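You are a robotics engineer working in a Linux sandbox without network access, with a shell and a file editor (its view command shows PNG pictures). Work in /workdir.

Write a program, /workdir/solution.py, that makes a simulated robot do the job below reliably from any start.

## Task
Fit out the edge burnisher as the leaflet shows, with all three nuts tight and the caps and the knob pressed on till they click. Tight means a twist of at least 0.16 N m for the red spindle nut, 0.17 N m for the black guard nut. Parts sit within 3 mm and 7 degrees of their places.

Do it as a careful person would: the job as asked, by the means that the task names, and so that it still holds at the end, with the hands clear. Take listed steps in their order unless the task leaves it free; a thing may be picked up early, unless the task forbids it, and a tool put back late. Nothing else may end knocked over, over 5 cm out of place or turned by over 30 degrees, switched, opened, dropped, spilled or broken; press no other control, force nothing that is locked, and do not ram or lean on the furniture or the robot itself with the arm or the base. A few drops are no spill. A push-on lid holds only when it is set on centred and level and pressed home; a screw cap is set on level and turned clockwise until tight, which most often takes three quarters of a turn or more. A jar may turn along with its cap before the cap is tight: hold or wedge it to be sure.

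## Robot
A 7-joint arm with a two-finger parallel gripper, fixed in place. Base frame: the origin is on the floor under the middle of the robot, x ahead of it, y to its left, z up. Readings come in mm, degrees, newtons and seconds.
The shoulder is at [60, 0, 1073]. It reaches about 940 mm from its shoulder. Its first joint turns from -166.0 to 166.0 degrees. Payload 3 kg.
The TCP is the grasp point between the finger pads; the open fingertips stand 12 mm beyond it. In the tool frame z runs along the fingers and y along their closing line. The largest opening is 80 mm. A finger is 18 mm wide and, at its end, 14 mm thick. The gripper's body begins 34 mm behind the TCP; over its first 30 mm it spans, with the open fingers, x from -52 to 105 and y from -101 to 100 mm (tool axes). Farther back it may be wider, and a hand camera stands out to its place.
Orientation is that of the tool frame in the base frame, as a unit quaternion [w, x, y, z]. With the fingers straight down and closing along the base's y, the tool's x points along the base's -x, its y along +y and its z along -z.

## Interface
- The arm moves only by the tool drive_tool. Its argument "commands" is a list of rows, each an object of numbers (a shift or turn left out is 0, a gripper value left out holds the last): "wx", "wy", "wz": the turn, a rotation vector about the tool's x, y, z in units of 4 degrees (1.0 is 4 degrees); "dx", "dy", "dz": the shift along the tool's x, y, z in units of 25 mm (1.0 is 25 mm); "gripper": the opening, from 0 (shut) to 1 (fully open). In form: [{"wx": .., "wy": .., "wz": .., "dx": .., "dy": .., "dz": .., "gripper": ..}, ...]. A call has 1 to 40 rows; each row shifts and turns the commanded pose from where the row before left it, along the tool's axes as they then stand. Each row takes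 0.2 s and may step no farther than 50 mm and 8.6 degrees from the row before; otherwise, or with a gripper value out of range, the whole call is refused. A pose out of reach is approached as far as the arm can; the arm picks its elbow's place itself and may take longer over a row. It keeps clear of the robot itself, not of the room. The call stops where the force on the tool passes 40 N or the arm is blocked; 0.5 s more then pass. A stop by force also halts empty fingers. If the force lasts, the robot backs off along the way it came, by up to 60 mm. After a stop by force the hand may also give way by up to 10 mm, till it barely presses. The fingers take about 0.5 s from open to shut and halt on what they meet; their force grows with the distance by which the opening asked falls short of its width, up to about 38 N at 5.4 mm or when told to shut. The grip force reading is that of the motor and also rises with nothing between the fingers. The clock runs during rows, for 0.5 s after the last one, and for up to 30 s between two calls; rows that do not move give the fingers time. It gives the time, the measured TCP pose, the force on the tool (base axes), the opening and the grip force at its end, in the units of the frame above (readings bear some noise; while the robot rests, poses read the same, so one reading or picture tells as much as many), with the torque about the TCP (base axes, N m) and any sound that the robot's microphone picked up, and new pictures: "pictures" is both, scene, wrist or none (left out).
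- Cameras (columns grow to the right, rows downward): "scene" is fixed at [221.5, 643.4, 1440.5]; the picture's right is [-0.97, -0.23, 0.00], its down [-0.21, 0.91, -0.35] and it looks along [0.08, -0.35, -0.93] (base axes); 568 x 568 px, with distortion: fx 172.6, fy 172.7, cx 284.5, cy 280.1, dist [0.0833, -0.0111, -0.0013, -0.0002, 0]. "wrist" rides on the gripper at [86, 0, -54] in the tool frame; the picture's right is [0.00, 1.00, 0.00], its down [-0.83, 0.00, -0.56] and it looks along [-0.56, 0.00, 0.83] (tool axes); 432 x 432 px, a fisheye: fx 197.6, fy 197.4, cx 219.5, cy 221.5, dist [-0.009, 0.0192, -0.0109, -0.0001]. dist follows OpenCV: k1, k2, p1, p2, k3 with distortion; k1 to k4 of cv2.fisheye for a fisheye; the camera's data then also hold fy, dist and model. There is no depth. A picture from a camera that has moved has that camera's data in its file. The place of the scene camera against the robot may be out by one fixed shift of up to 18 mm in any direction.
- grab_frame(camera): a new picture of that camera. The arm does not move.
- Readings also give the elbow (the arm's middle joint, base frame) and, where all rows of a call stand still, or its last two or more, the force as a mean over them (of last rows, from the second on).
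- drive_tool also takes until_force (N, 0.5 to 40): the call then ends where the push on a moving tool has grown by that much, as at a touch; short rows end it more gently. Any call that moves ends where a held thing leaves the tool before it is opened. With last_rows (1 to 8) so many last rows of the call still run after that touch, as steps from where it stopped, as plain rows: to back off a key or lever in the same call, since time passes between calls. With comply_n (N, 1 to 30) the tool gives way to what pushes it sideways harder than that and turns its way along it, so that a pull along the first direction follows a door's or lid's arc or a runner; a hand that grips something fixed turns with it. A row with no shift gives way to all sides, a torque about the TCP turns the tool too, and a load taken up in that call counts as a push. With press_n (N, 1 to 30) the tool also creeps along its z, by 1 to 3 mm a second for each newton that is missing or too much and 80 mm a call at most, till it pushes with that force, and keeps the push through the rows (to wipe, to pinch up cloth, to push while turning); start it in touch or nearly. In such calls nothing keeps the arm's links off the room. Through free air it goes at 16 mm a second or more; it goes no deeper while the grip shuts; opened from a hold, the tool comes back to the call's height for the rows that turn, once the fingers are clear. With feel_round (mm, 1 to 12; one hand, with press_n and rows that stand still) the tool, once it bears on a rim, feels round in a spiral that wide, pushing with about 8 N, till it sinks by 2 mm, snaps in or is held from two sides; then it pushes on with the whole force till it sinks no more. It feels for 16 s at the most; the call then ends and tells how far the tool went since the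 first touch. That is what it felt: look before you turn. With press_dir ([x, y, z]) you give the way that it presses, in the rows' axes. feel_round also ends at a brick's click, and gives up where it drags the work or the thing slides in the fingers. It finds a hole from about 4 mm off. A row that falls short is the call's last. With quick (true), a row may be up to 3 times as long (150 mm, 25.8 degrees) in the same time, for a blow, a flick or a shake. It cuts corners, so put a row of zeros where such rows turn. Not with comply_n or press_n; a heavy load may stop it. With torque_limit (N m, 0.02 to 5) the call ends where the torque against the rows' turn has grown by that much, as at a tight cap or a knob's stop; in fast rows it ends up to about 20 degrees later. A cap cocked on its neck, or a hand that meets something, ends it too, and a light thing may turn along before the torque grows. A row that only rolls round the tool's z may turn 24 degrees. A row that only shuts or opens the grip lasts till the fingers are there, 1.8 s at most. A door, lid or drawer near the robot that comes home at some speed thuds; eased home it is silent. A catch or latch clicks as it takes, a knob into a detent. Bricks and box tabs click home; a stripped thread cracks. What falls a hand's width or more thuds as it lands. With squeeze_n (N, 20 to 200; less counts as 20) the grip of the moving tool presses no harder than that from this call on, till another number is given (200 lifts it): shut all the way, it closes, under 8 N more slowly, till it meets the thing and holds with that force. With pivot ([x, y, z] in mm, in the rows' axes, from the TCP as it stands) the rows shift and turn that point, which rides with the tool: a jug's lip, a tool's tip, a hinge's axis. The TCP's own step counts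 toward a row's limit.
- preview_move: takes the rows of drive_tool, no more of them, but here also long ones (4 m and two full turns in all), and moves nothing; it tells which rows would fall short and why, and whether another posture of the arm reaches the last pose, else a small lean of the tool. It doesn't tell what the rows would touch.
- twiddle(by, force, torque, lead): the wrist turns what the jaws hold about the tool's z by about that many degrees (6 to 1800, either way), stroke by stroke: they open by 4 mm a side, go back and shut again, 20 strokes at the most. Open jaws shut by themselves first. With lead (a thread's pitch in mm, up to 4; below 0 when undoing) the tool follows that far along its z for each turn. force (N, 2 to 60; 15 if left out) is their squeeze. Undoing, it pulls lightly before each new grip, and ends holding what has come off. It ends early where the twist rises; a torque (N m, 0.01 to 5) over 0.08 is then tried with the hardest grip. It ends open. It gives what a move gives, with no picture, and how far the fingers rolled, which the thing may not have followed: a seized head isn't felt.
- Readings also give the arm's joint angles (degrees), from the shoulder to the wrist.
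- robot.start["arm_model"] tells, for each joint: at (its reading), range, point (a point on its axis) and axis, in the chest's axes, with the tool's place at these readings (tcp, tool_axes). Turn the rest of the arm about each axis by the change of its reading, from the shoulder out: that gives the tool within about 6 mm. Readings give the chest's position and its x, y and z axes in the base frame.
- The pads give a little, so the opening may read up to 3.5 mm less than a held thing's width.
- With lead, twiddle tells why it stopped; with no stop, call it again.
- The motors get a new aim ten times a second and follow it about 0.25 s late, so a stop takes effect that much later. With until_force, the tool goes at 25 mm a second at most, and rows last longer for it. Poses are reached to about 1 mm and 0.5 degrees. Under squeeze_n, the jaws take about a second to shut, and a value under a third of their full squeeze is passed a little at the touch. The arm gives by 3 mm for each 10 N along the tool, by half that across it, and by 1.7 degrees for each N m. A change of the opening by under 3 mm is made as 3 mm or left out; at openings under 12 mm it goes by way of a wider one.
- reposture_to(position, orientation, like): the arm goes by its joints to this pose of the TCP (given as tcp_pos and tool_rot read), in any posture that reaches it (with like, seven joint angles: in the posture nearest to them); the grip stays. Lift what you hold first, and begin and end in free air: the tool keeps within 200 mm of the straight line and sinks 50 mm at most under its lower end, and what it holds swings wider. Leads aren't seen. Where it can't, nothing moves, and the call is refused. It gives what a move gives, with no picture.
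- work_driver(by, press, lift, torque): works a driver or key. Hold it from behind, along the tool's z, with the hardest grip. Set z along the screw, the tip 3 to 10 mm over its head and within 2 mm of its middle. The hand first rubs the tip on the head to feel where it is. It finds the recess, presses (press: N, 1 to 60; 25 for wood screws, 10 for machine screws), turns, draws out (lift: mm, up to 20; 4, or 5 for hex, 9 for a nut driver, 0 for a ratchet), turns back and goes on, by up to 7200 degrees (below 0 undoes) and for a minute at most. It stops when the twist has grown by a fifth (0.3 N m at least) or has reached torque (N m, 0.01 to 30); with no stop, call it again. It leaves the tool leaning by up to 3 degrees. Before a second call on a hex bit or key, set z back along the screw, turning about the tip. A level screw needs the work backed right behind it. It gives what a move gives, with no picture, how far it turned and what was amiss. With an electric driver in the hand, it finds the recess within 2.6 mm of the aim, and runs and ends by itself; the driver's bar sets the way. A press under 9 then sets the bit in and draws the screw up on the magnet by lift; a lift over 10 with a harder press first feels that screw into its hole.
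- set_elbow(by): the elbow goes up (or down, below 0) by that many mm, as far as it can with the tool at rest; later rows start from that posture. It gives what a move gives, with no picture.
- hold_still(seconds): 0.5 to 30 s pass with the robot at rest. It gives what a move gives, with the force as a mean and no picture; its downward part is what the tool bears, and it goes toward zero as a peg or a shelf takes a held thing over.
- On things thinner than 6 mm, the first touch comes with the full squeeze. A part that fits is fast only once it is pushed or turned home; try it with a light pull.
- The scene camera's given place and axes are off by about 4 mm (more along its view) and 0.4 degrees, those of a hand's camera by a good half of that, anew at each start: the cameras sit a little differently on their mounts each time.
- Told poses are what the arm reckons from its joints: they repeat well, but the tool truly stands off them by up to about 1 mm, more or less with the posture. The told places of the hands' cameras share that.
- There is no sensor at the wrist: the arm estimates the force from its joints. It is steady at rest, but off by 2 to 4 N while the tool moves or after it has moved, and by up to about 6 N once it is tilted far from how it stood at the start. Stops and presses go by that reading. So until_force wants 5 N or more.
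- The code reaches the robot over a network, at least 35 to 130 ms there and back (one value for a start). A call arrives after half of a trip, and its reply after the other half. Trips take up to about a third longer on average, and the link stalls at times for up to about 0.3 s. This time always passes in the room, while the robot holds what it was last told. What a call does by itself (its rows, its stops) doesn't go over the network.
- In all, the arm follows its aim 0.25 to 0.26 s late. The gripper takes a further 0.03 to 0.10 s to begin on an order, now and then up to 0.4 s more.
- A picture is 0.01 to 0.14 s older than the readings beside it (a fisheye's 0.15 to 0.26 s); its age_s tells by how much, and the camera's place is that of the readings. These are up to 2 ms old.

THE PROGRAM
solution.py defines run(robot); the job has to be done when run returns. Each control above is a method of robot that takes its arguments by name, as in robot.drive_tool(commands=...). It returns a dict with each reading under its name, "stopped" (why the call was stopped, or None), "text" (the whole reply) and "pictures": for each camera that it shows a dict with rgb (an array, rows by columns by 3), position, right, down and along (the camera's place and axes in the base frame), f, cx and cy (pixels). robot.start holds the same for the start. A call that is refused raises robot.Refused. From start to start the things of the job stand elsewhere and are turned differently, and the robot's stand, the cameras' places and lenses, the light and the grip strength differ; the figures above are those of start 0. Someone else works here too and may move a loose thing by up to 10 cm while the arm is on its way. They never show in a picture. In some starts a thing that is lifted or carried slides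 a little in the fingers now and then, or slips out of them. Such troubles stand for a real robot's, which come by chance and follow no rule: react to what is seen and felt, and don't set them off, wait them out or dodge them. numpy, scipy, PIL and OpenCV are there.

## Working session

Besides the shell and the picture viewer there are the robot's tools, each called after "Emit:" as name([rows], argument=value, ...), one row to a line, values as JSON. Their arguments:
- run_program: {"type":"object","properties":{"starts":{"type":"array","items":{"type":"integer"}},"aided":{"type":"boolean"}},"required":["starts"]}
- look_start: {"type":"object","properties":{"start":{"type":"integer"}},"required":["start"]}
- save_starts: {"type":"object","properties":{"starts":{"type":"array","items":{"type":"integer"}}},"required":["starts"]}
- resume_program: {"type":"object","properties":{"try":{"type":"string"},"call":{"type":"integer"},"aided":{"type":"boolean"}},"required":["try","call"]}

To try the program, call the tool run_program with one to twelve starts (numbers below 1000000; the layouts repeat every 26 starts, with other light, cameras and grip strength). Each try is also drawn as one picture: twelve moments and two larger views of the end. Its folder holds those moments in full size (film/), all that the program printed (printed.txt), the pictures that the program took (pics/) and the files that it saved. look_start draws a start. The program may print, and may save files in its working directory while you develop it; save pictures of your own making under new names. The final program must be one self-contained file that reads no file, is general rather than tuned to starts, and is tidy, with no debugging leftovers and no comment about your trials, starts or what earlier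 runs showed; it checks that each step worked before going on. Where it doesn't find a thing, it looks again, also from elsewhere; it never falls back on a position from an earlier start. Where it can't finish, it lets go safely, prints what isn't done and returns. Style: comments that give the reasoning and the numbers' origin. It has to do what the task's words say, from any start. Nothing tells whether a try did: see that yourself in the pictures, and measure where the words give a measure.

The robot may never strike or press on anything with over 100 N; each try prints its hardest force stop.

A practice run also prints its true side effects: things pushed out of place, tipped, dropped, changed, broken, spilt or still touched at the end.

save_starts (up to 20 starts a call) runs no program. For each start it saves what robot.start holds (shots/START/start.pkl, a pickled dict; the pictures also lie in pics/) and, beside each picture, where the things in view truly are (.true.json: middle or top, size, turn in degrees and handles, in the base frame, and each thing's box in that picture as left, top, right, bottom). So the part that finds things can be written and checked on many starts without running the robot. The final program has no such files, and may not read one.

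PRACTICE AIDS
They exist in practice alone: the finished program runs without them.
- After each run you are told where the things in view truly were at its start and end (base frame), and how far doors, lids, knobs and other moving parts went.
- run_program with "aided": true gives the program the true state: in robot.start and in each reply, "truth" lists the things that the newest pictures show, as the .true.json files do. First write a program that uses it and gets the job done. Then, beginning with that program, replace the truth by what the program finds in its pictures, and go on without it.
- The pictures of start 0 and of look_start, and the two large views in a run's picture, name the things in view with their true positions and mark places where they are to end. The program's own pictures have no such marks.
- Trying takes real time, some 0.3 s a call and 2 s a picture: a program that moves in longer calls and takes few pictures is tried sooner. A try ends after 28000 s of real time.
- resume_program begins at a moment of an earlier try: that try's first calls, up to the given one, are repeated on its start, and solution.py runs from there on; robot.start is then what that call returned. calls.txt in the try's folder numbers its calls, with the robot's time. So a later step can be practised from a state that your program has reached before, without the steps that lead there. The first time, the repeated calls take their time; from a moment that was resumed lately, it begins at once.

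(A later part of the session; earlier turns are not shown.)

```bash
cd /workdir && sed -n 1,340p src/g_job.py
```

```text
# ---------------------------------------------------------------- the job

# The leaflet's steps. Heights are those of the part's foot above the burnisher's top: where it first
# meets its seat, how low the hand takes it, and where it ends.
Step = namedtuple("Step", "kind spot entry low home")
STEPS = ([Step(PAN, (0, -44.5), -51, -51, -52)]
         + [Step(kind, SPINDLE, 108, max(home, 67), home)
            for kind, home in ((COLLAR, 0), (FELT, 10), (SPACER, 26), (DARK, 36), (PALE, 58), (FLANGE, 80))]
         + [Step(RED_NUT, SPINDLE, 108, 97, 89), Step(GUARD, (0, STUDS[0][1]), 18, 0, 0)]
         + [Step(NUT, stud, 18, 10, 3.3) for stud in STUDS]
         + [Step(AXLE, hole, 0, -19, -19) for hole in AXLE_HOLES]
         + [Step(SPOOL, hole, 47, 8, 8) for hole in AXLE_HOLES]
         + [Step(CAP, hole, 47, 40, 40) for hole in AXLE_HOLES]
         + [Step(KNOB, SHAFT, 11, 0.5, 0.5), Step(SOCKET, RECESS, 0, -20, -20), Step(WAX, RECESS, 16, -16, -16)])
PAN_START, PAN_STOP = (0, -127), (0, -63)                                   # just short of the slot, and nearly in
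LANE = Kind("lane", [box(-50, 50, -190, -71, -60, 0)])                      # what the pan sweeps on its way in
NUT_DOWN = 2380                                                             # degrees; a guard nut is down in 6.4 turns at most
LEANS = (0, 12, -12, 22, -22, 30, -30, 38, -38, 46, 55)
Plan = namedtuple("Plan", "score grip lean pick place")


class Job:
    def __init__(self, robot):
        self.arm = Arm(robot)
        self.bench = Bench(self.arm)
        self.mount = np.zeros(6)
        self.burnisher = None
        self.steps = list(STEPS)            # those still to do
        self.held = self.plan = None        # the part in the hand, in the hand's frame, and how it is held
        self.reached = False                # whether the present step's part may have got to its seat
        self.wound = 0                      # degrees by which it has been screwed on

    def look(self):
        return self.arm.picture().remount(self.mount)

    # ---- getting about

    def travel(self, p, axes, opening=None):
        """Up, across at the lowest height that clears everything by a good margin, and down."""
        arm, load = self.arm, None
        if self.held:
            x, y, a, b, r, low, high = self.held.kind.solids.T
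            corners = (x - a - r).min(), (x + a + r).max(), (y - b - r).min(), (y + b + r).max(), 0, high.max()
            load = self.held.world(skin(*corners, 12)) @ hand_axes(0, self.plan.lean)
        legs = self.route(p, axes, max(arm.width, opening or 0), load)
        arm.follow(legs[0])
        arm.straighten()
        arm.follow(legs[0][-1:] + legs[1], opening=opening, rest=True)

    def route(self, p, axes, opening, load):
        """Far out and close in, the wrist has little room to turn, so the turns are made at a middling
        distance, and with the hand upright if a leaning one would run out of reach or flip the wrist."""
        arm, routes = self.arm, []
        a, d = arm.polar(arm.p, arm.axes), arm.polar(p, axes)
        for low, high in (([400, -270, -90], [700, 270, 90]), ([450, -100, 0], [620, 190, 0])):
            b, c = a.copy(), d.copy()
            for stop in (b, c):
                stop[[1, 3, 4]] = np.clip(stop[[1, 3, 4]], low, high)
            for z in np.arange(max(a[2], d[2]), max(a[2] + 1, 1120), 15):
                legs = [arm.arc([np.r_[s[:2], z, s[3:]] for s in stops]) for stops in ((a, b, c), (c, d))]
                legs[0][:0] = [(at_height(arm.p, z), arm.axes)] * 2
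                ps, turns = map(np.array, zip(*legs[0], *legs[1]))
                if self.bench.clearance(ps, turns, opening, self.bench.things, load).min() > 32:
                    _, _, q, room = arm.posture(ps, turns)
                    ease = min(room.min() - min(room[0], room[-1], 8), 30 - abs(np.diff(q, axis=0)).max())
                    routes.append((ease, [legs[0], legs[1] + legs[1][-1:] + [(p, axes)]]))
                    break
            if routes and routes[-1][0] > -1:
                break
        if not routes:
            raise Trouble("there is no free way")
        if len(routes) > 1 or routes[0][0] <= -1: log('route', [r[0] for r in routes], a, d)
        return max(routes, key=lambda route: route[0])[1]

    # ---- finding things

    def find_burnisher(self):
        """Looks from where the arm is, then all along the bench, until it sees the burnisher from above.
        Its outline, seen with the hand turned in five ways, also shows how the camera sits on its mount."""
        arm, start = self.arm, bearing(self.arm.p - self.arm.shoulder)
        for turn in (None, 0, 45, -45, 90, -90):
            if turn is not None:
                self.travel(*arm.from_polar(np.clip(start + turn, -150, 150), 520, 1080, 0, 0))
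            guess = find_burnisher(self.look())
            if not guess:
                continue
            out = bearing(guess.p - arm.shoulder)
            self.travel(at_height(guess.p - 30 * heading(out), 1050), hand_axes(out))
            views = [self.look()]
            guess = find_burnisher(views[0])
            if guess and guess.refit(views, 9) > 0.3:
                break
        else:
            raise Trouble("the burnisher is not in sight")
        for yaw in (-100, -30, 40, 110, 180):
            self.travel(at_height(guess.p, 945), hand_axes(out + yaw))
            views.append(self.look())
        self.burnisher = guess
        self.bench.fixed = [guess]
        self.calibrate(views, (8, 6, 4, 2.5))
        return views

    def calibrate(self, views, reaches):
        result, _ = fit(views, BURNISHER.outline, self.burnisher.pose, [10, 10, 0, 3, 0, 0], reaches, self.mount)
        self.burnisher.pose, self.mount = result[:6], result[6:]
        for view in views:
            view.remount(self.mount)

    def survey(self, views=(), shift=0):
        """Looks over the whole bench, from two rows of places, and finds all loose things anew."""
        arm, first, views = self.arm, self.bench.spots is None, list(views)
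        for y, xs in ((-130, (0, 220, 440)), (130, (440, 220, 0, -220, -440)), (-130, (-440, -220))):
            for x in xs:
                out = at_height(self.burnisher.world([x + shift, y, 0]) - arm.shoulder, 0)
                p = at_height(arm.shoulder + unit(out) * np.clip(flat(out), 380, 740), 980)
                self.travel(p, hand_axes(self.burnisher.yaw + 90), 80.0)
                views.append(self.look())
        if first:
            self.calibrate(views, (4, 2.5, 1.5, 1.5))
        survey = Survey(views, self.burnisher)
        if first:
            self.bench.spots = survey.spots()
            self.bench.fixed += filter(None, [survey.leaflet()])
        for thing in self.bench.identify(survey, [step.kind for step in self.steps]):
            log('new', thing.kind.name, getattr(thing.kind, 'turn', 0), thing.kind.round, thing.pose)
            if thing.kind.upright.round and not self.look_closer(thing):
                self.bench.refute(thing)

    def look_closer(self, thing):
        """From above, a part's head is hard to tell from its foot. This looks at it from low down at both
        ends, and corrects how it lies or stands. It returns False if the part is not there at all."""
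        part, views = thing.kind.upright, []
        for end in (90, 270):
            tries = [(at_height(thing.p - 70 * heading(thing.yaw + end + turn), TABLE + z), hand_axes(thing.yaw + end + turn))
                     for z in (70, 100, 130) for turn in (0, 25, -25)]
            for p, axes in tries:
                if self.arm.posture(p, axes)[3] > 2 and self.bench.clearance(p[None], axes[None], 80, self.bench.things)[0] > 20:
                    self.travel(p, axes, 80.0)
                    views.append(self.look())
                    break
        if not views:
            return True
        guesses = [Thing(kind, thing.p, thing.yaw + turn) for kind in (part, *FALLS[part])
                   for turn in range(0, 360, 360 if kind.round else 30)]
        shares = [guess.refit(views, 6) for guess in guesses]
        best = guesses[np.argmax(shares)]
        log('closer', len(views), [(round(s, 2), (part, *FALLS[part]).index(g.kind), round(g.yaw - thing.yaw)) for s, g in sorted(zip(shares, guesses), key=lambda x: -x[0])[:4]].__repr__().replace('np.float64', ''), views=views, thing=best)
        if max(shares) > 0.2:
            thing.kind, thing.pose = best.kind, best.pose
        return max(shares) > 0.2

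    def find(self, kind):
        for shift in (None, 80, -80):
            if shift:
                self.survey(shift=shift)
            parts = [thing for thing in self.bench.loose if thing.kind.upright is kind]
            if parts:
                return min(parts, key=lambda part: (part.kind is not kind, flat(part.p - self.arm.shoulder)))
        raise Trouble(f"no {kind.name} is in sight")

    # ---- planning

    def seat(self, step, z, spot=None):
        return Thing(step.kind, self.burnisher.world([*(spot or step.spot), z]), self.burnisher.yaw)

    def best_plan(self, part, way, grips, things):
        """The best way to hold a part both where it is and along `way`. The lean has to be the same at
        both ends, and so has the direction unless the part is round."""
        best, things = Plan(-1, *[None] * 4), [t for t in things if t is not part]
        for lean in LEANS:
            for grip in grips:
                if best.score >= 18.5 - 0.1 * abs(lean):
                    return best
                picks = self.bench.poses([part], grip, lean, things)
                places = self.bench.poses(way, grip, lean, things) if way else picks
                if part.kind.round:
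                    picks, places = ([max(poses, key=lambda q: q.score - 0.005 * abs(self.arm.polar(q.p, q.axes)[3] - 45))]
                                     for poses in (picks, places))
                for pick, place in zip(picks, places):
                    score = min(pick.score, place.score)
                    if score > 0 and max(score - 0.1 * abs(lean), 0.1) > best.score:
                        best = Plan(max(score - 0.1 * abs(lean), 0.1), grip, lean, pick, place)
        return best

    def free_spots(self, part):
        """Poses on open bench for a part, the roomiest and nearest first."""
        spots, kind = self.bench.spots, part.kind
        things = [t for t in self.bench.things if t is not part] + [Thing(LANE, self.burnisher.p, self.burnisher.yaw)]
        room = np.min([gaps(t.local(spots), t.kind.solids)[0].min(1) for t in things], 0) - kind.radius
        reach = np.hypot(*(spots - self.arm.shoulder)[:, :2].T)
        merit = np.minimum(room, 60) - 0.02 * np.linalg.norm(spots - part.p, axis=1) - 0.3 * np.maximum(abs(reach - 540) - 130, 0)
        merit[room < 15] = -np.inf
        for _ in range(8):
            best = spots[np.argmax(merit)]
            if merit.max() > -np.inf:
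                yield from (Thing(kind, best, part.yaw + turn) for turn in ((0,) if kind.round else (0, 45, -45, 90, -90, 135, -135, 180)))
            merit[np.linalg.norm(spots - best, axis=1) < 70] = -np.inf

    def make_plan(self, part, way, grips, busy=()):
        """A plan, after moving any loose parts that stand in the way; None if that does not help."""
        bench, busy = self.bench, [part, *busy]
        for _ in range(4):
            plan = self.best_plan(part, way, grips, bench.things)
            if plan.score > 0:
                return plan
            movable = [t for t in bench.loose if t.kind.grips and t not in busy]
            plan = self.best_plan(part, way, grips, [t for t in bench.things if t not in movable])
            if plan.score < 0:
                break
            self.move_aside(min(movable, key=lambda t: min(
                bench.clearance(q.p[None], q.axes[None], opening_for(plan.grip), [t])[0] for q in plan[3:])), busy=busy)
        return None

    def parking(self, part, grip, lean):
        """A free spot where a part can be set down in a given grip, and the hand's pose there; or None."""
        for spot in self.free_spots(part):
            place = max(self.bench.poses([spot], grip, lean, self.bench.things), key=lambda pose: pose.score)
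            if place.score > 0:
                return spot, place
        return None

    def righting(self, part, things):
        """A plan for a fallen part: taken with the hand leaning toward its top, and set down with the hand
        leaning the other way. At -30 degrees the camera comes close to the bench, at 50 the plug."""
        kind, grip = part.kind, part.kind.grips[0]
        for turn in np.linspace(kind.turn, kind.turn - kind.spare, 3):
            for lean in (-26, 46, -30, 50, -20):
                hold = grip if kind.round else grip._replace(yaws=[90 if lean > 0 else 270])
                pick = max(self.bench.poses([part], hold, lean, [t for t in things if t is not part]), key=lambda pose: pose.score)
                after = lean - np.sign(lean) * turn
                hold = Grip(0, 0, max(kind.depth - fingertip(after) - 3, 1.5), range(0, 360, 10), grip.width)
                parking = pick.score > 0 and self.parking(Thing(kind.upright, part.p), hold, after)
                if parking:
                    return Plan(pick.score, grip, lean, pick, parking[1])
        return None

    def fitting(self, way):
        """A test of whether a part can be taken along `way`."""
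        return lambda part, things: self.best_plan(part, way, part.kind.grips[:1], things).score > 0

    def move_aside(self, part, onward=None, busy=()):
        """Sets a part down on open bench; with `onward`, at a spot that passes this test."""
        if self.make_plan(part, [], part.kind.grips, busy):
            for spot in self.free_spots(part):
                others = [t for t in self.bench.things if t is not part]
                if onward and not onward(spot, others):
                    continue
                plan = self.best_plan(part, [spot], part.kind.grips, others)
                if plan.score > 0:
                    self.pick(part, plan)
                    return self.set_down(spot)
        raise Trouble(f"the hand cannot get at the {part.kind.name}")

    # ---- handling

    def hand_frame(self):
        """A frame that rides with the hand and is level while the hand keeps its lean."""
        p, axes = self.arm.measured()
        return p, axes @ hand_axes(0, self.plan.lean).T

    def foot(self):
        """Where the held part's foot is."""
        origin, frame = self.hand_frame()
        return origin + frame @ self.held.p

    def hand_for(self, goal):
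        """The tool's pose that puts the held part at `goal`, and the part's foot in the tool's frame."""
        level, yaw = hand_axes(0, self.plan.lean), yaw_and_lean(self.plan.place.axes)[0]
        frame = rotz(yaw + self.held.yaw if goal.kind.round else goal.yaw) @ turned(self.held.pose).T
        return goal.p - frame @ self.held.p, frame @ level, self.held.p @ level

    def grips(self, grip):
        """The pads give, so the opening reads a little under the width."""
        return -3.5 < self.arm.width - grip.width < 2.5

    def pick(self, part, plan):
        arm, kind, grip, axes = self.arm, part.kind, plan.grip, plan.pick.axes
        # First look along the fingers' direction, from above any loose thing, if the arm can get there.
        over = at_height(plan.pick.p, max(TABLE + 115, plan.pick.p[2] + 45))
        sight = part.p - axes[:, 2] * (over[2] + 54 - part.p[2]) / -axes[2, 2] - axes @ [86, 0, -54]
        tries = [q + rise * UP for rise in (0, 30, 60, 100) for q in (at_height(sight, over[2]), over)]
        self.travel(next((q for q in tries if arm.posture(q, axes)[3] > 2 and self.bench.clearance(
            q[None], axes[None], opening_for(grip), self.bench.things)[0] > 20), tries[-1]), axes, opening_for(grip))
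        views, before = [self.look()], part.pose.copy()
        share = part.refit(views, 6)
        log('look', kind.name, 'share', share, 'colour', part.off_colour(views), 'moved', part.pose - before, views=views, thing=part)
        if share < 0.12 or part.off_colour(views) > 3:
            self.bench.refute(part)
            raise Trouble(f"the {kind.name} is not where it was")
        p = part.world([grip.x, grip.y, grip.tips + fingertip(plan.lean)])
        axes = rotz(part.yaw - before[3]) @ axes
        # It may be moved at the last moment, so look again just before the fingers go down, and then once
        # more between them, which gives its height against the hand as well.
        self.travel(at_height(p, over[2] - 15), axes)
        arm.go(at_height(p, min(arm.p[2], part.p[2] + kind.height + fingertip(plan.lean) + 45)), step=10, rest=True)
        views.append(self.look())
        share = copy.copy(part).refit(views[1:], 0)
        log('near', share, part.off_colour(views[1:]), views=views[1:], thing=part)
        if share < 0.06:
            raise Trouble(f"the {kind.name} has been moved")
        if arm.touch(p - arm.p, step=5):
            raise Trouble(f"the hand met something over the {kind.name}")
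        views.append(self.look())
        share = part.refit(views, 0, (1, 1, 0.7, 1, 0, 0))
        arm.pinch(grip.width, kind.squeeze)
        log('grip', share, 'z', part.p[2], 'w', arm.width, 'lean', plan.lean, 'score', plan.pick.score, plan.place.score, views=views[2:], thing=part)
        if not self.grips(grip):
            self.bench.refute(part)
            raise Trouble(f"the fingers did not close on the {kind.name}")
        self.bench.loose.remove(part)
        self.plan = plan
        origin, frame = self.hand_frame()
        self.held = Thing(kind, (part.p - origin) @ frame, part.yaw - bearing(frame[:, 0]))
        # The closing fingers centre the part and square it up.
        self.held.pose[3] = self.held.yaw if kind.round else 90 * round(self.held.yaw / 90)
        self.held.pose[5] = Rotation.align_vectors([frame[2]], [UP])[0].as_rotvec(degrees=True)[1]
        self.held.pose[1] -= self.held.world([grip.x, grip.y, grip.tips])[1]
        arm.go(arm.p + 25 * UP, step=10)

    def check_held(self, view):
        """Finds the part in the hand anew. If it has slid, it has done so downward."""
        held, view = self.held, view.seen_from(*self.hand_frame())
        if not self.grips(self.plan.grip):
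            raise Trouble(f"the {held.kind.name} has slipped")
        before = held.pose.copy()
        slide = held.stray(view, np.arange(-12, -1, 0.5)[:, None] * UP) if held.kind is not PAN else np.zeros(3)
        held.pose[:3] += slide
        share = held.refit([view], 0, (0.3, 0.5, 0.3, 0.5, 0.3, 0.3))
        log('check', share, 'SLID' * int(slide.any()), 'moved', held.pose - before, 'w', self.arm.width, views=[view], thing=held)
        if -slide[2] > (held.kind.height - self.plan.grip.tips) / 2:
            raise Trouble(f"the {held.kind.name} has slid too far in the fingers")

    def let_go(self):
        self.arm.jaws(opening_for(self.plan.grip))
        self.held = None

    def set_down(self, spot):
        arm = self.arm
```

```bash
cd /workdir && sed -n 340,670p src/g_job.py; cat src/t_dev.py; cat dev/ed.py dev/lib.py dev/gdir.py dev/t_fall.py
```

```text
        arm = self.arm
        p, axes, _ = self.hand_for(spot)
        self.travel(p + 25 * UP, axes)
        hit = arm.touch(-28 * UP, 5, 1.5)
        log('set', hit, self.foot())
        if not self.grips(self.plan.grip):
            raise Trouble(f"the {spot.kind.name} has slipped")
        spot.pose[:2] = self.foot()[:2]
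        self.let_go()
        arm.go(arm.p + 40 * UP, step=15)
        self.bench.loose.append(spot)
        return spot

    def put_back(self):
        """Sets down what the hand holds, in the grip that it has."""
        held, plan = Thing(self.held.kind, self.foot(), bearing(self.hand_frame()[1][:, 0]) + self.held.yaw), self.plan
        grip = plan.grip if held.kind.round else plan.grip._replace(yaws=[-self.held.yaw])
        parking = self.parking(held, grip, plan.lean)
        if not parking:
            raise Trouble(f"there is no room to set the {held.kind.name} down")
        self.plan = plan._replace(place=parking[1])
        self.set_down(parking[0])

    def stand_up(self, part):
        """Gives a fallen part up to a quarter turn toward upright, and looks how it has come to rest."""
        arm, plan = self.arm, self.righting(part, self.bench.things)
        if not plan:
            part = self.move_aside(part, self.righting)
            plan = self.righting(part, self.bench.things)
        if not plan:
            raise Trouble(f"there is no room to stand the {part.kind.name} up")
        self.pick(part, plan)
        self.travel(plan.place.p + 28 * UP, plan.place.axes)
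        hit = arm.touch(-28 * UP, step=1.5)
        log('stand', plan.lean, yaw_and_lean(plan.place.axes), hit, arm.p[2] - plan.place.p[2], 'w', arm.width)
        origin, frame = self.hand_frame()
        middle = origin + frame @ self.held.world(part.kind.core.mean(0))
        self.let_go()
        arm.go(arm.p + 50 * UP, step=15)
        part = Thing(part.kind.upright, at_height(middle, TABLE), yaw_and_lean(arm.axes)[0] + 90)
        self.bench.loose.append(part)
        if not (part.kind.round and self.look_closer(part)):
            self.bench.loose.remove(part)
            self.survey()

    # ---- fitting

    def burnisher_in(self, view):
        """The burnisher as it appears from here: the arm's own small errors then drop out."""
        here = copy.copy(self.burnisher)
        here.refit([view], 0, (1, 1, 0.7, 0.15, 0, 0))
        return here

    def line_up(self, step, z, spot=None):
        """Takes the held part to a height over its seat, by a picture that shows both it and the burnisher."""
        self.travel(*self.hand_for(self.seat(step, z + 10, spot))[:2])
        view = self.look()
        self.check_held(view)
        here = self.burnisher_in(view)
        log('deck', self.burnisher.local(here.p), here.yaw - self.burnisher.yaw)
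        self.arm.settle(*self.hand_for(Thing(step.kind, here.world([*(spot or step.spot), z]), here.yaw)))
        return here

    def insert(self, step):
        """Lowers the held part onto its seat, and feels for the seat if it lands on the rim."""
        arm = self.arm
        for _ in range(2):
            here = self.line_up(step, step.entry + 3)
            log('aim', here.local(self.foot()) - [*step.spot, 0])
            for feel in (False, True):
                if feel:
                    arm.press(10, feel_round=4)
                    log('felt', here.local(self.foot()) - [*step.spot, 0])
                hit = arm.touch(min(step.low - 0.5 - here.local(self.foot())[2], -0.5) * UP)
                log('down', hit, here.local(self.foot()) - [*step.spot, 0], 'F', arm.reply['contact_force'])
                if not self.grips(self.plan.grip):
                    raise Trouble(f"the {step.kind.name} has slipped")
                if here.local(self.foot())[2] < max(step.entry - 4, step.low + 5):
                    return
            arm.go(arm.p + 10 * UP)
        raise Trouble(f"the {step.kind.name} does not go on")

    def slide_pan(self, step):
        """Slides the pan nearly in and then pushes it home by the end of its handle: that way
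        even a leaning hand stays off the housing."""
        arm = self.arm
        here = self.line_up(step, step.entry, PAN_START)
        way = heading(here.yaw + 90)
        hit = arm.touch((PAN_STOP[1] - here.local(self.foot())[1]) * way, step=3)
        log('slid', hit, here.local(self.foot()), 'F', arm.reply['contact_force'])
        if hit or not self.grips(self.plan.grip):
            arm.go(arm.p + (PAN_START[1] - here.local(self.foot())[1]) * way, step=10)
            raise Trouble("the pan does not go in")
        self.let_go()
        arm.go(arm.p - 22 * way, step=10)
        arm.jaws(0)
        start = arm.p       # 6 mm from the handle, less with a lean, and the pan has 18 mm to go
        for force in (7, 15):
            hit = arm.touch(start + 33 * way - arm.p, force)
            log('pushed', hit, (arm.p - start) @ way, 'lean', self.plan.lean)
        home = hit and (arm.p - start) @ way > 19
        arm.go(arm.p - 8 * way)
        if not home:
            raise Trouble("the pan does not go home")

    def release(self, step):
        """The hand cannot follow a part far down the spindle, so it feels whether the part has slid on
        by itself. One that has stuck is lifted a little, which squares it up, and let go again."""
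        arm, grip = self.arm, self.plan.grip
        fall = self.burnisher.local(self.foot())[2] - step.home
        self.let_go()
        for _ in range(4):
            if fall < step.kind.height - grip.tips + 4:
                return
            arm.jaws(grip.width - 7)
            stuck = self.grips(grip)
            if stuck:
                log('STUCK')
                arm.go(arm.p + 2 * UP)
            arm.jaws(opening_for(grip))
            if not stuck:
                return
        raise Trouble(f"the {step.kind.name} is stuck on the spindle")

    def press_home(self, step):
        """Pushes on its top with the fingertips shut: between the pads it would slide before it clicks."""
        arm, kind = self.arm, step.kind
        grip = kind.grips[0]._replace(tips=kind.height + 2, width=0)
        plan = self.best_plan(self.seat(step, step.home), [], [grip], self.bench.things)
        if plan.score < 0:
            raise Trouble(f"there is no room to press the {kind.name} on")
        p, axes = plan.pick.p - at_height(plan.pick.axes @ [-9 * np.sign(plan.lean), 0, 12], 0), plan.pick.axes
        self.travel(p + 20 * UP, axes, 40.0)
        p = p + self.burnisher_in(self.look()).world([*step.spot, 0]) - self.seat(step, 0).p
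        arm.jaws(0)
        arm.settle(p + 6 * UP, axes, np.zeros(3))
        arm.touch(-10 * UP, step=1)
        for force in (15, 22, 30, 30):
            if not self.clicked():
                arm.press(force)
                log('press', force, 'lean', plan.lean, 'z', arm.p[2] - p[2], arm.sounds, 'F', arm.reply['contact_force'])
        arm.go(arm.p + 30 * UP, step=10)
        arm.jaws(40.0)
        if not self.clicked():
            raise Trouble(f"the {kind.name} does not click")

    def clicked(self):
        return any("snap" in sound or "click" in sound for sound in self.arm.sounds)

    def tighten_red(self, step):
        arm, grip = self.arm, RED_NUT.grips[0]
        pose = max(self.bench.poses([self.seat(step, step.low)], grip, 0, self.bench.fixed),
                   key=lambda q: -abs(arm.polar(q.p, q.axes)[3] - 45))
        self.travel(pose.p + 25 * UP, pose.axes, opening_for(grip))
        arm.settle(pose.p + 2 * UP, pose.axes, np.zeros(3))
        for _ in range(6):
            reply = arm.note(arm.robot.twiddle(by=720, force=20, torque=0.25, lead=2))
            arm.adopt()
            log('twiddle', arm.p[2], reply['stopped'], reply['fingers rolled'])
            if reply["stopped"]:
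                break
        arm.go(arm.p + 30 * UP, step=15, rest=True)
        if "rose to the torque" not in (reply["stopped"] or ""):
            raise Trouble("the spindle nut does not come tight")

    def tighten_black(self, step):
        """The guard and the wheels leave the hand no room to spin, so it leans away from them and turns
        the nut in strokes about the stud. The torque reading wanders, so the turns are counted as well: once
        the nut has to be down, it counts as tight when the twist has grown by 0.3 N m in three strokes.
        Each stroke starts with open fingers, which puts the joints' friction into the baseline."""
        arm, grip = self.arm, NUT.grips[0]._replace(yaws=range(0, 360, 5), tips=4.5)
        strokes = []
        for lean in (-25, -20, -15, 20, 25, 30, 35):
            poses = self.bench.poses([self.seat(step, step.home)], grip, lean, self.bench.things)
            for i in range(len(poses)):
                run = next(n for n in range(25) if n == 24 or poses[(i - n) % len(poses)].score < 7)
                strokes.append((run, [poses[(i - n) % len(poses)] for n in range(run)]))
        count, poses = max(strokes, key=lambda stroke: stroke[0])
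        log('stroke', count * 5 - 5, yaw_and_lean(poses[0].axes))
        if count < 7:
            raise Trouble("there is no room to turn the guard nut")
        self.travel(poses[0].p + 25 * UP, poses[0].axes, opening_for(grip))
        p = poses[0].p + self.burnisher_in(self.look()).world([*step.spot, 0]) - self.seat(step, 0).p
        if arm.touch(p - arm.p):
            raise Trouble("the hand met something over the guard nut")
        axes, stroke, stops = poses[0].axes, 5 * (count - 1) - 4, 0
        hist = ''
        while stops < 3 and self.wound < 2 * NUT_DOWN:
            arm.follow([(p, axes), (p, rotz(-4) @ axes)], rest=True)
            arm.pinch(grip.width, 200)
            if not self.grips(grip):
                raise Trouble("the fingers did not close on the guard nut")
            turn = min(stroke, NUT_DOWN - self.wound)
            if turn <= 0:
                turn, hit = stroke, arm.wind(p, rotz(-4 - min(36, stroke)) @ axes, 0.3)
                stops = stops + 1 if hit else max(stops - 1, 0)
                hist += '-S'[hit]
            if not stops:
                arm.follow([(p, rotz(-4 - turn) @ axes)])
                self.wound += turn
            arm.jaws(opening_for(grip) - 3)
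        log('turns', self.wound / 360, hist, 'z', arm.measured()[0][2] - p[2])
        arm.go(arm.p + 25 * UP, step=15, rest=True)
        if stops < 3:
            raise Trouble("the guard nut does not come tight")

    def way(self, step):
        """The lowest poses that the hand takes a part to."""
        return [self.seat(step, step.low, spot) for spot in ((PAN_START, PAN_STOP) if step.kind is PAN else (None,))]

    def make_room(self):
        """Moves the parts that would be out of the hand's reach once the steps before theirs are done."""
        bench, built = self.bench, []
        for step in self.steps:
            for part in [t for t in bench.loose if t.kind is step.kind]:
                now, then = (self.best_plan(part, [], part.kind.grips, bench.fixed + more).score for more in ([], built))
                if then < min(7, now - 1):
                    self.move_aside(part, self.fitting(self.way(step)))
            built.append(self.seat(step, step.home))

    def place(self, step):
        arm, bench, kind, way = self.arm, self.bench, step.kind, self.way(step)
        if kind is PAN:
            lane = Thing(LANE, self.burnisher.p, self.burnisher.yaw)
            for thing in list(bench.loose):
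                if thing.kind is not PAN and lane.overlaps(thing):
                    self.move_aside(thing)
        for _ in range(5):
            part = self.find(kind)
            if part.kind is kind:
                break
            self.stand_up(part)
        else:
            raise Trouble(f"the {kind.name} does not stand up")
        plan = self.make_plan(part, way, kind.grips[:1])
        if not plan:
            part = self.move_aside(part, self.fitting(way))
            plan = self.make_plan(part, way, kind.grips[:1])
        if not plan:
            raise Trouble(f"there is no room to fit the {kind.name}")
        self.pick(part, plan)
        arm.sounds.clear()
        if kind is PAN:
            self.slide_pan(step)
        else:
            self.insert(step)
            self.release(step)
        self.reached = True
        arm.go(arm.p + 30 * UP, step=15, rest=True)

    def finish(self, step):
        kind = step.kind
        if kind is RED_NUT:
            self.tighten_red(step)
        elif kind is NUT:
            self.tighten_black(step)
        elif kind in (CAP, KNOB) and not self.clicked():
            self.press_home(step)
        if kind is not PAN and not self.seated(step):
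            raise Trouble(f"the {kind.name} is not seen on its seat")

    def seated(self, step):
        """Whether a picture shows the part at home: no higher up, and by its edges or at least its colour."""
        view, part = self.look(), self.seat(step, step.home)
        rise = part.stray(view, np.arange(5, max(step.entry - step.home, 5) + 2, 0.5)[:, None] * UP)
        share = part.refit([view], 0, (0.5, 0.5, 1, 0.2, 0, 0))
        log('height', rise[2], share, part.off_colour([view]), views=[view], thing=part)
        return not rise.any() and share > (0.05 if part.off_colour([view]) < 0.8 else 0.22)

    def free_hand(self):
        """Sets down what the hand still holds, or else opens it and lifts it."""
        arm = self.arm
        if self.held:
            arm.jaws(0)
        if self.held and arm.width > 1.5:
            arm.go(arm.p + 15 * UP, step=15)
            return self.put_back()
        self.held = None
        arm.jaws(min(80, max(arm.opening, arm.width + 10)))
        arm.go(arm.p + 30 * UP, step=15)

    def recover(self, step, trouble):
        """Frees the hand and looks the bench over. Tells whether the step's part has to be on its seat,
        because it was let go or lost over there and is nowhere else."""
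        bench = self.bench
        self.reached |= bool(self.held) and flat(self.arm.p - self.seat(step, 0).p) < 30
        if isinstance(trouble, OutOfReach):
            self.arm.untangle()
        self.free_hand()
        if bench.spots is None:
            return False
        bench.loose = [thing for thing in bench.loose if thing.kind.upright is not step.kind]
        self.survey()
        missing = Counter(s.kind for s in self.steps) - Counter(thing.kind.upright for thing in bench.loose)
        log('resurvey', [k.name for k in missing] or '')
        return self.reached and step.kind in missing

    def do(self, step):
        """Does a step, starting over from a fresh look after any trouble."""
        trouble, self.reached, self.wound = None, False, 0
        for _ in range(8):
            try:
                log('==', step.kind.name)
                fresh, placed = trouble or self.bench.spots is None, trouble and self.recover(step, trouble)
                if self.bench.spots is None:
                    self.survey(self.find_burnisher())
                    log('found', len(self.bench.loose), 'mount', self.mount)
                if not placed:
                    if fresh:
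                        self.make_room()
                    self.wound = 0
                    self.place(step)
                return self.finish(step)
            except Trouble as new:
                trouble = new
                log(f"TROUBLE {step.kind.name}: {trouble}", 'at', self.arm.p, yaw_and_lean(self.arm.axes), self.arm.reply['joint angles'])
        raise trouble

    def run(self):
        try:
            while self.steps:
                self.do(self.steps[0])
                step = self.steps.pop(0)
                self.bench.fixed.append(self.seat(step, step.home))
        except (Trouble, self.arm.robot.Refused) as trouble:
            print(f"Stopped: {trouble}. Not done: " + ", ".join(step.kind.name for step in self.steps))
            with suppress(Trouble):
                self.free_hand()
        with suppress(Trouble):
            self.arm.go(at_height(self.arm.p, max(self.arm.p[2], 1000)))

import pickle, traceback, os
SEEN = []; TRUTH = []; JOB = None; NPIC = 0; CALLS = 0; STEP = ''
def fmt(a):
    if isinstance(a, (np.ndarray, list, tuple)) and len(a) and not isinstance(a[0], str): return '[' + ' '.join(f'{float(v):.2f}'.rstrip('0').rstrip('.') for v in a) + ']'
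    return f'{a:.2f}' if isinstance(a, (float, np.floating)) else str(a)
def log(*a, views=(), thing=None):
    global NPIC
    tag = ''
    for v in views[:1]:
        pickle.dump(dict(rgb=v.rgb, width=v.width, p=v.p, axes=v.axes, f=v.f, centre=v.centre, k=v.k, kind=thing.kind.name, pose=thing.pose.copy(), tag=a[0], truth=TRUTH, tcp=JOB.arm.measured()), open(f'p{NPIC:03d}.pkl', 'wb')); tag = f'p{NPIC:03d}'; NPIC += 1
        key = {'spindle nut': 'spindle nut', 'guard': 'yellow', 'axle cap': ' cap', 'dark wheel': 'dark', 'pale wheel': 'pale', 'burnisher': 'zzz'}.get(thing.kind.name, thing.kind.name)
        at = JOB.arm.measured()[0]; c = sorted((np.linalg.norm(t[1] - at), t[1]) for t in TRUTH if key in t[0] and t[1])
        if c:
            mid = thing.world([0, 0, thing.kind.height / 2])
            if a[0] in ('held', 'check', 'carried'): o, fr = JOB.hand_frame(); mid = o + fr @ mid
            a = a + ('ERR', np.round(mid - c[0][1], 1))
    if a[0] == 'found': pickle.dump(dict(fixed=[t.pose for t in JOB.bench.fixed], loose=[(t.kind.name, t.pose.copy()) for t in JOB.bench.loose], spots=JOB.bench.spots, shoulder=JOB.arm.shoulder), open('world.pkl', 'wb'))
    LOG.write(f"{JOB.arm.reply['time']:.0f} c{CALLS} {tag} " + ' '.join(map(fmt, a)) + '\n'); LOG.flush()
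class Spy:
    def __init__(s, robot): s.r = robot
    def __getattr__(s, n):
        f = getattr(s.r, n)
        if n in ('start', 'Refused'): return f
        def call(**k):
            global CALLS
            CALLS += 1; r = f(**k)
            if r.get('truth'): TRUTH[:] = [(t['name'], t.get('centre'), t.get('yaw'), t.get('size')) for t in r['truth']]
            for t in r.get('truth') or []:
                c = t.get('centre')
                if c and not any(n_ == t['name'] and np.linalg.norm(np.subtract(c, c_)) < 3.5 for n_, c_ in SEEN):
                    first = sum(n_ == t['name'] for n_, c_ in SEEN) < (2 if any(w in t['name'] for w in ('guide', 'cap', 'guard nut')) else 1)
                    SEEN.append((t['name'], c))
                    if not first and np.linalg.norm(np.subtract(c, JOB.arm.measured()[0])) > 110: log('NEW', t['name'], c, t.get('size'), 'tcp', JOB.arm.measured()[0].round())
            if r.get('stopped') and 'as much as was asked' not in r['stopped'] and 'amount asked' not in r['stopped']: log('STOPPED', n, r['stopped'][:200])
            for l in r['text'].split('\n'):
                if l.startswith('heard'): log(l)
            if n == 'twiddle' or 'feel_round' in k: log('TEXT', ' | '.join(l for l in r['text'].split('\n') if not l.startswith(('tool_rot', 'joint', 'elbow', 'chest', 'time')))[:600])
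            return r
        return call
def run(robot):
    global JOB, LOG
    LOG = open('log.txt', 'w'); JOB = Job(Spy(robot))
    try: JOB.run()
    except Exception: print(traceback.format_exc()[-300:]); log(traceback.format_exc())
def edit(p,*pairs):
    s=open(p).read()
    for a,b in pairs:
        assert s.count(a)==1,(p,a[:60],s.count(a))
        s=s.replace(a,b)
    open(p,'w').write(s)
def method(p,name,text):
    import re
    s=open(p).read(); m=re.search(r'^    def %s\(.*?(?=^\n*(    def |    # ----|    @|\S)|\Z)'%name,s,re.S|re.M); assert m,name
    open(p,'w').write(s[:m.start()]+text.lstrip('\n')+s[m.end():])
import glob,pickle,sys,json
for f in sorted(glob.glob('/workdir/src/[a-s]_*.py')): exec(compile(open(f).read(),f,'exec'))
def tile(ims,n,path='/tmp/a.png',gain=1.):
    ims=[np.dstack([i]*3) if i.ndim==2 else i for i in ims]; h=max(i.shape[0] for i in ims); w=max(i.shape[1] for i in ims)
    ims=[np.pad(i,((0,h-i.shape[0]),(0,w-i.shape[1]),(0,0))) for i in ims]
    while len(ims)%n: ims.append(np.zeros_like(ims[0]))
    im=np.vstack([np.hstack(ims[i:i+n]) for i in range(0,len(ims),n)])
    cv2.imwrite(path,np.clip(im[...,::-1]*gain,0,255).astype(np.uint8))
def views(d): return [View(v['shot'],v['width']) for v in d['V']]
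def lv(f):
    d=pickle.load(open(f,'rb')); v=View(d,d['width']); w,x,y,z=d['rot']; v.tcp=np.array(d['tcp']); v.hand=Rotation.from_quat([x,y,z,w]).as_matrix(); return v
def crop(v,P,size=240,pad=8,mark=True):
    px=v.project(P); lo,hi=px.min(0)-pad,px.max(0)+pad; c=(lo+hi)/2; k=size/max(hi-lo)
    M=np.array([[k,0,size/2-k*c[0]],[0,k,size/2-k*c[1]]]); im=cv2.warpAffine(v.rgb,M,(size,size),flags=cv2.INTER_CUBIC); im=np.clip(im*(110/max(np.median(im),40)),0,255).astype(np.uint8)
    if mark:
        for q in (px-c)*k+size/2: cv2.circle(im,tuple(int(round(t)) for t in q),1,(0,255,0),-1)
    return im
KIT=[s.kind for s in STEPS]
exec(open('dev/drops.py').read().split("if __name__")[0])
np.set_printoptions(precision=2,suppress=True,linewidth=200)
def npts(t,V): return sum(v.clear(v.project(t.world(t.kind.outline(t.local(v.p))[:,:3]))).sum() for v in V)
R=[]
for lg in sorted(glob.glob('runs/03[3-9]_*/log.txt')):
    for l in open(lg):
        if ' look guard share' in l:
            n=int(l.split()[2][1:]); D=[pickle.load(open(lg[:-7]+f'p{n+i:03d}.pkl','rb')) for i in range(3)]
            if D[2]['tag']!='grip': continue
            tr=[t for t in D[0]['truth'] if 'yellow' in t[0]]
            if not tr or abs(tr[0][1][2]-786)>2: continue
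            pose=D[2]['pose'].copy(); wrong=abs(wrap(pose[3]-tr[0][2]))>90; pose[3]+=180*wrong; row=[]
            if wrong: print('WRONG',lg)
            for d in D:
                V=[mk(d)]; r=[]
                for turn in (0,180):
                    t=Thing(GUARD,pose[:3],pose[3]+turn); r+=[t.refit(V,3),npts(t,V)]
                row.append(r)
            R.append(row)
R=np.array(R); print(len(R)); np.save('/tmp/gdir.npy',R)
for i in range(3):
    a,n,b,m=R[:,i].T; print(i,'share',np.sort(a-b)[:6])
    for lam in (.15,.25,.35): print('   lam',lam,np.sort((a-lam)*n-(b-lam)*m)[:8])

def truth_of(kind, p):
    key = {'spindle nut': 'spindle nut', 'guard': 'yellow', 'axle cap': ' cap'}.get(kind.name, kind.name)
    c = sorted((flat(np.array(t[1]) - p), t) for t in TRUTH if t[1] and key in t[0])
    return c and f'{c[0][0]:.0f} z{c[0][1][1][2] - 740:.0f}'
def run(robot):
    global JOB, LOG
    LOG = open('log.txt', 'w'); JOB = job = Job(Spy(robot)); arm = job.arm; bench = job.bench
    job.survey(job.find_burnisher()); log('found', len(bench.loose))
    rng = np.random.default_rng(int(abs(job.burnisher.p[0] * 100)))
    for kind in TEST:
        try:
            log('==', kind.name)
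            part = job.find(kind)
            plan = job.best_plan(part, [], kind.grips[:1], bench.things)
            if plan.score < 0 or part.kind is not kind: log('skip'); continue
            job.pick(part, plan)
            for spot in job.free_spots(part):
                lean = plan.lean + (70 if plan.lean <= 0 else -70)
                ps = [q for q in bench.poses([Thing(CAP, spot.p)], Grip(0, 0, 55, range(0, 360, 10), 30), lean, bench.things) if q.score > 5]
                if ps: break
            q = ps[rng.integers(len(ps))]
            job.travel(q.p + 15 * UP, q.axes); job.let_go(); arm.go(arm.p + 50 * UP)
            job.survey()
            cand = [t for t in bench.loose if t.kind.upright is kind]
            part = min(cand, key=lambda t: (t.kind is kind, flat(t.p - spot.p)))
            log('FOUND', getattr(part.kind, 'turn', 0), part.kind.round, truth_of(kind, part.p))
            if kind in (SOCKET, CAP, KNOB, NUT) and not part.kind.round and rng.random() < 0.5:
                part.pose[3] += 180; log('FLIP')
            for _ in range(4):
                if part.kind is not kind:
                    part = job.stand_up(part); log('AFTER', getattr(part.kind, 'turn', 0), part.kind.round, truth_of(kind, part.p))
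        except Exception as t:
            log('TROUBLE', kind.name, t if isinstance(t, Trouble) else traceback.format_exc(), arm.p, yaw_and_lean(arm.axes))
            with suppress(Trouble):
                if isinstance(t, OutOfReach): arm.untangle()
                job.free_hand(); job.survey()
TEST = [WAX, SOCKET, SPOOL, AXLE, CAP, GUARD, KNOB, NUT]
```

```bash
cd /workdir && cp -r src src_039 && cat dev/exam.py; sed -n 1,30p dev/drops.py; grep -h " closer " runs/03[7-9]_*/log.txt | cut -c1-170 | head -50
```

```text
exec(open('dev/stray2.py').read().split("\nif __name__=='__main__':\n  for s")[0])
def footings(kind,patch,sectors):
    if kind.round: return [(patch.mean(0),0)]
    patch, best = patch[::max(1,len(patch)//300)], []
    for yaws in np.split(np.arange(0,360,3),sectors):
        tries = [(patch.mean(0) + shift * heading(yaw + 90), yaw) for yaw in yaws for shift in range(-16, 17, 4)]
        best.append(max(tries, key=lambda t: -gaps((patch - t[0]) @ rotz(t[1]), kind.solids)[0].min(1).clip(-2,2).sum()))
    return best
out=[]
for s in map(int,sys.argv[1:]):
    d,S,B,C=world(s)
    for f,c in C:
        t=c['truth']; kind=kind_of(t[0]); q=np.array(t[1]); V=[mk(v) for v in c['V']]
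        if kind is None: continue
        lying=abs(q[2]-740-t[3][2]/2)>1.2
        P=S.strays(B.fixed+[x for x in B.loose if flat(x.p-q)>(18 if lying else 8)])
        if not P: continue
        patch=min(P,key=lambda p:flat(S.burnisher.world(p.mean(0))-q)); off=flat(S.burnisher.world(patch.mean(0))-q)
        if off>25: print(s,f[-6:-4],kind.name,'NO PATCH'); continue
        R=[]
        for vi,k in enumerate((kind,*FALLS[kind])):
            for point,yaw in footings(k,patch,6):
                g=S.standing(k,point,yaw); g2=copy.copy(g); sv=B.views_of(g,S.views)
                sh0=g2.refit(sv,6) if sv else 0
                sh=g.refit(V,6); n=sum(len(k.outline(g.local(v.p))) for v in V)
                R.append(dict(vi=vi,sh=sh,n=n,col=g.off_colour(V),pose=g.pose,sh0=sh0,col0=g2.off_colour(sv) if sv else 9))
        out.append(dict(s=s,f=f,kind=kind.name,lying=lying,R=R,nv=len(V),q=q))
pickle.dump(out,open(f'/tmp/exam{sys.argv[1]}.pkl','wb'))
exec(open('dev/lib.py').read())
def mk(d):
    v=View.__new__(View); v.rgb,v.width,v.p,v.axes,v.f,v.centre,v.k=[d[k] for k in 'rgb width p axes f centre k'.split()]; v.told=(v.p,v.axes); return v
if __name__=='__main__':
    ims=[]
    for f in sorted(glob.glob('runs/037_*/close*.pkl')):
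        d=pickle.load(open(f,'rb')); t=d['truth']
        if not any(w in t[0] for w in sys.argv[1:]) or abs(t[1][2]-740-t[3][2]/2)<1.2: continue
        for v in d['V'][:3]:
            r=max(t[3])/2+2; im=crop(mk(v),np.array(t[1])+r*np.array([[1,0,0],[-1,0,0],[0,1,0],[0,-1,0]]),120,4,False).copy()
            cv2.putText(im,f[14:16]+':'+f[-6:-4]+' '+str(round(t[1][2]-740)),(2,10),0,.35,(255,255,0)); ims.append(im)
    tile(ims,12)
221 c118 p003 closer 2 [((0.49), 1, 181), ((0.48), 1, 1), ((0.2), 1, 166), ((0.19), 1, 345)] [420.29 -182.7 740 239.55 0 0] ERR [-0.7 1.3 0.2]
283 c148 p007 closer 2 [((0.46), 0, 0), ((0.15), 1, 333), ((0.15), 1, 153), ((0.13), 1, 182)] [383.57 -268.57 740 90 0 0] ERR [-1.4 1.4 -0.2]
391 c209 p011 closer 2 [((0.5), 2, 0), ((0.37), 0, 0), ((0.28), 1, 262), ((0.27), 1, 281)] [536.23 -209.4 740 -89.87 0 0] ERR [37.2 -29.4 -60]
448 c235 p015 closer 2 [((0.5), 1, -1), ((0.45), 1, 180), ((0.25), 2, 0), ((0.22), 1, 348)] [622.37 -257.05 740 -30.71 0 0] ERR [-0.6 -0 -0.2]
534 c281 p022 closer 2 [((0.48), 0, 0), ((0.39), 1, 289), ((0.39), 1, 289), ((0.38), 2, 0)] [572.27 -349.76 740 130.03 0 0] ERR [0.3 1.2 0]
642 c342 p026 closer 2 [((0.6), 1, 181), ((0.59), 1, 1), ((0.34), 1, 9), ((0.33), 1, 189)] [482.36 -243.2 740 73.45 0 0] ERR [1.4 0.8 0.8]
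698 c368 p030 closer 2 [((0.62), 0, 0), ((0.26), 1, 265), ((0.21), 1, 85), ((0.19), 1, 181)] [452.02 -330.36 740 -29.96 0 0] ERR [1 1.6 -0.1]
822 c427 p034 closer 2 [((0.43), 1, 2), ((0.34), 1, 180), ((0.23), 1, 48), ((0.22), 1, 342)] [367.78 450.52 740 -59.89 0 0] ERR [-4.2 -0.5 1.5]
882 c455 p038 closer 2 [((0.61), 0, 0), ((0.2), 1, 6), ((0.18), 1, 293), ((0.18), 1, 109)] [419.03 -183.65 740 70.02 0 0] ERR [0 1.3 0]
992 c516 p042 closer 2 [((0.41), 1, 156), ((0.4), 1, 156), ((0.39), 1, 156), ((0.38), 1, 87)] [560.29 -235.17 740 170.62 0 0] ERR [1.3 3.8 -0.2]
1088 c560 p049 closer 2 [((0.68), 2, 0), ((0.46), 0, 0), ((0.39), 1, 177), ((0.39), 1, 180)] [632.58 -235.95 740 -30.05 0 0] ERR [0.6 2 0.6]
1151 c590 p053 closer 2 [((0.72), 1, 343), ((0.72), 1, 345), ((0.7), 1, -15), ((0.69), 1, -13)] [552.55 -218.15 740 362.98 0 0] ERR [0.6 -0.1 -0.2]
1242 c636 p060 closer 2 [((0.61), 0, 0), ((0.5), 1, 189), ((0.48), 1, 189), ((0.48), 1, 189)] [466.62 -246.89 740 69.97 0 0] ERR [-0.4 1.1 0.6]
1386 c713 p067 closer 2 [((0.6), 0, 0), ((0.54), 0, 180), ((0.19), 0, 334), ((0.19), 0, 29)] [730.2 -361.75 740 169.46 0 0] ERR [1.2 1.3 0]
1490 c766 p071 closer 2 [((0.46), 0, 0), ((0.37), 2, 0), ((0.3), 1, 263), ((0.25), 1, 176)] [647.26 -52.55 740 -89.87 0 0]
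1598 c825 p075 closer 2 [((0.41), 1, 44), ((0.4), 1, 44), ((0.36), 1, 362), ((0.35), 1, 187)] [680.05 -196.83 740 34.18 0 0] ERR [-56.9 -360.8 4.9]
1657 c855 p079 closer 2 [((0.78), 0, 0), ((0.45), 2, 0), ((0.28), 1, 331), ((0.28), 1, 46)] [608.49 -260.96 740 150.01 0 0] ERR [-128.5 -425 0.5]
204 c112 p003 closer 2 [((0.54), 1, 0), ((0.53), 1, 180), ((0.23), 1, 16), ((0.23), 1, 195)] [307.06 -357.59 740 78.36 0 0] ERR [-0.9 0.4 0.2]
290 c156 p010 closer 2 [((0.55), 0, 0), ((0.15), 1, 25), ((0.14), 1, 207), ((0.14), 1, 5)] [385.39 -478.39 740 -70.02 0 0] ERR [-1.6 -1.4 -0.2]
396 c213 p014 closer 2 [((0.62), 2, 0), ((0.46), 1, 276), ((0.43), 0, 0), ((0.31), 1, 280)] [580.45 403.67 740 -90.01 0 0] ERR [-30.5 35.7 -60]
445 c237 p018 closer 2 [((0.57), 1, -1), ((0.47), 1, 179), ((0.31), 1, 12), ((0.29), 1, 348)] [469.98 526.85 740 -150.89 0 0] ERR [-1 1.8 -0.2]
530 c279 p025 closer 2 [((0.61), 0, 0), ((0.39), 2, 0), ((0.35), 1, 2), ((0.29), 1, 180)] [681.06 -219.26 740 -20.03 0 0] ERR [0.1 -0.3 0]
642 c338 p029 closer 2 [((0.61), 1, 180), ((0.61), 1, -1), ((0.42), 1, 171), ((0.33), 1, 10)] [539.07 -500.65 740 79.2 0 0] ERR [0.1 -0.7 0.8]
702 c364 p033 closer 2 [((0.71), 0, 0), ((0.22), 1, 86), ((0.2), 1, 181), ((0.2), 1, 100)] [580.79 -420.03 740 130.06 0 0] ERR [98.8 36 -0.1]
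822 c417 p037 closer 2 [((0.45), 1, 0), ((0.34), 1, 181), ((0.23), 1, 311), ((0.22), 1, 321)] [607.44 379.29 740 78.58 0 0] ERR [3.4 -0.7 1.5]
882 c447 p041 closer 2 [((0.5), 0, 0), ((0.2), 1, 187), ((0.19), 1, 7), ((0.19), 1, 115)] [468.58 529.71 740 -140.04 0 0] ERR [-0.4 -0.3 0]
987 c503 p045 closer 1 [((0.7), 1, 3), ((0.7), 1, 362), ((0.69), 1, 4), ((0.64), 1, 183)] [700.15 -410.02 740 71.8 0 0] ERR [304.1 -308 1.8]
1037 c529 p049 closer 2 [((0.57), 0, 0), ((0.47), 1, 199), ((0.46), 1, 198), ((0.45), 1, 199)] [616.64 -341.48 740 129.97 0 0] ERR [220.6 -239.5 0.6]
1167 c599 p056 closer 1 [((0.68), 0, 180), ((0.65), 0, 0), ((0.28), 2, 0), ((0.27), 0, 334)] [593.56 632.61 740 199.97 0 0] ERR [-2.4 -0.4 0]
1280 c660 p060 closer 2 [((0.48), 2, 0), ((0.33), 0, 0), ((0.29), 1, 156), ((0.28), 1, 157)] [403.62 -242.72 740 -90.01 0 0]
1341 c688 p064 closer 2 [((0.3), 1, 356), ((0.28), 1, 6), ((0.28), 1, -3), ((0.25), 1, 186)] [487.2 -300.66 740 316.15 0 0]
1400 c716 p068 closer 2 [((0.37), 0, 0), ((0.28), 2, 0), ((0.24), 1, 290), ((0.22), 1, 21)] [441.7 -378.07 740 -179.98 0 0]
1515 c777 p072 closer 2 [((0.44), 1, 19), ((0.44), 1, 17), ((0.42), 1, 197), ((0.41), 1, 137)] [367.51 -294.66 740 -71.28 0 0] ERR [-283.5 -440.7 4.9]
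1576 c805 p076 closer 2 [((0.32), 1, 276), ((0.3), 1, 290), ((0.3), 1, 114), ((0.28), 2, 0)] [352.77 -381.42 740 205.78 0 0] ERR [-298.2 -527.4 4.9]
1666 c851 p083 closer 2 [((0.49), 1, 360), ((0.49), 1, 0), ((0.47), 1, 0), ((0.46), 1, 180)] [356.1 -293.91 740 450.43 0 0] ERR [-294.9 -439.9 4.9]
1762 c895 p090 closer 2 [((0.67), 2, 0), ((0.49), 0, 0), ((0.41), 1, 275), ((0.4), 1, 86)] [325.23 -377.79 740 -59.98 0 0] ERR [-325.8 -523.8 0.5]
1819 c921 p094 closer 2 [((0.24), 1, 94), ((0.24), 1, 94), ((0.21), 1, 34), ((0.2), 1, 34)] [379.17 -299.54 740 224.28 0 0] ERR [-271.8 -445.5 4.9]
188 c114 p003 closer 2 [((0.39), 1, 179), ((0.39), 1, 0), ((0.14), 1, 345), ((0.13), 1, 196)] [698.43 101.08 740 379.65 0 0] ERR [-32.6 -68.9 0.2]
261 c159 p005 closer 2 [((0.64), 1, 180), ((0.62), 1, 0), ((0.29), 1, 17), ((0.28), 1, 198)] [730.39 169.2 740 363.46 0 0] ERR [-0.6 -0.8 0.2]
350 c212 p009 closer 2 [((0.52), 2, 0), ((0.41), 0, 0), ((0.4), 1, 266), ((0.33), 1, 4)] [285.94 632.61 740 -45.03 0 0] ERR [-0.1 0.6 0]
403 c240 p013 closer 2 [((0.64), 1, 0), ((0.47), 1, 181), ((0.32), 1, 169), ((0.31), 1, 348)] [100.81 548.52 740 119.82 0 0] ERR [1.8 1.5 -0.2]
489 c286 p020 closer 2 [((0.53), 0, 0), ((0.4), 2, 0), ((0.37), 1, 266), ((0.36), 1, 261)] [114.94 553.75 740 -59.99 0 0] ERR [-0.1 0.8 0]
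590 c341 p024 closer 2 [((0.69), 1, 0), ((0.69), 1, 180), ((0.48), 1, 355), ((0.48), 1, 6)] [526.65 148.74 740 138.13 0 0] ERR [0.7 0.7 0.8]
670 c385 p031 closer 2 [((0.66), 0, 0), ((0.36), 1, 266), ((0.26), 1, 87), ((0.25), 1, 262)] [637.74 140.62 740 20.01 0 0] ERR [1.7 -3.4 -2.1]
785 c438 p035 closer 2 [((0.47), 1, -4), ((0.27), 1, 180), ((0.26), 1, 342), ((0.23), 0, 0)] [483.21 239.91 740 218.73 0 0] ERR [-87.8 -5.1 -23.5]
876 c484 p042 closer 2 [((0.52), 0, 0), ((0.21), 1, 8), ((0.21), 1, 17), ((0.2), 1, 183)] [236.87 631.97 740 -119.93 0 0] ERR [-385.1 134 0]
972 c539 p046 closer 2 [((0.49), 1, -9), ((0.49), 1, -9), ((0.44), 1, 174), ((0.44), 1, 174)] [719.61 136.04 740 77.82 0 0] ERR [86.6 84 1.8]
1155 c647 p053 closer 2 [((0.79), 0, 0), ((0.65), 0, 180), ((0.22), 0, 206), ((0.19), 0, 33)] [838.07 -51.1 740 140.12 0 0] ERR [9.1 -201.1 0]
1239 c697 p057 closer 1 [((0.46), 1, 357), ((0.44), 1, -2), ((0.37), 1, 4), ((0.35), 1, 178)] [675.2 83.2 740 505.05 0 0]
1320 c739 p064 closer 2 [((0.42), 2, 0), ((0.41), 0, 0), ((0.32), 1, 208), ((0.29), 1, 25)] [480.78 216.56 740 19.95 0 0]
```

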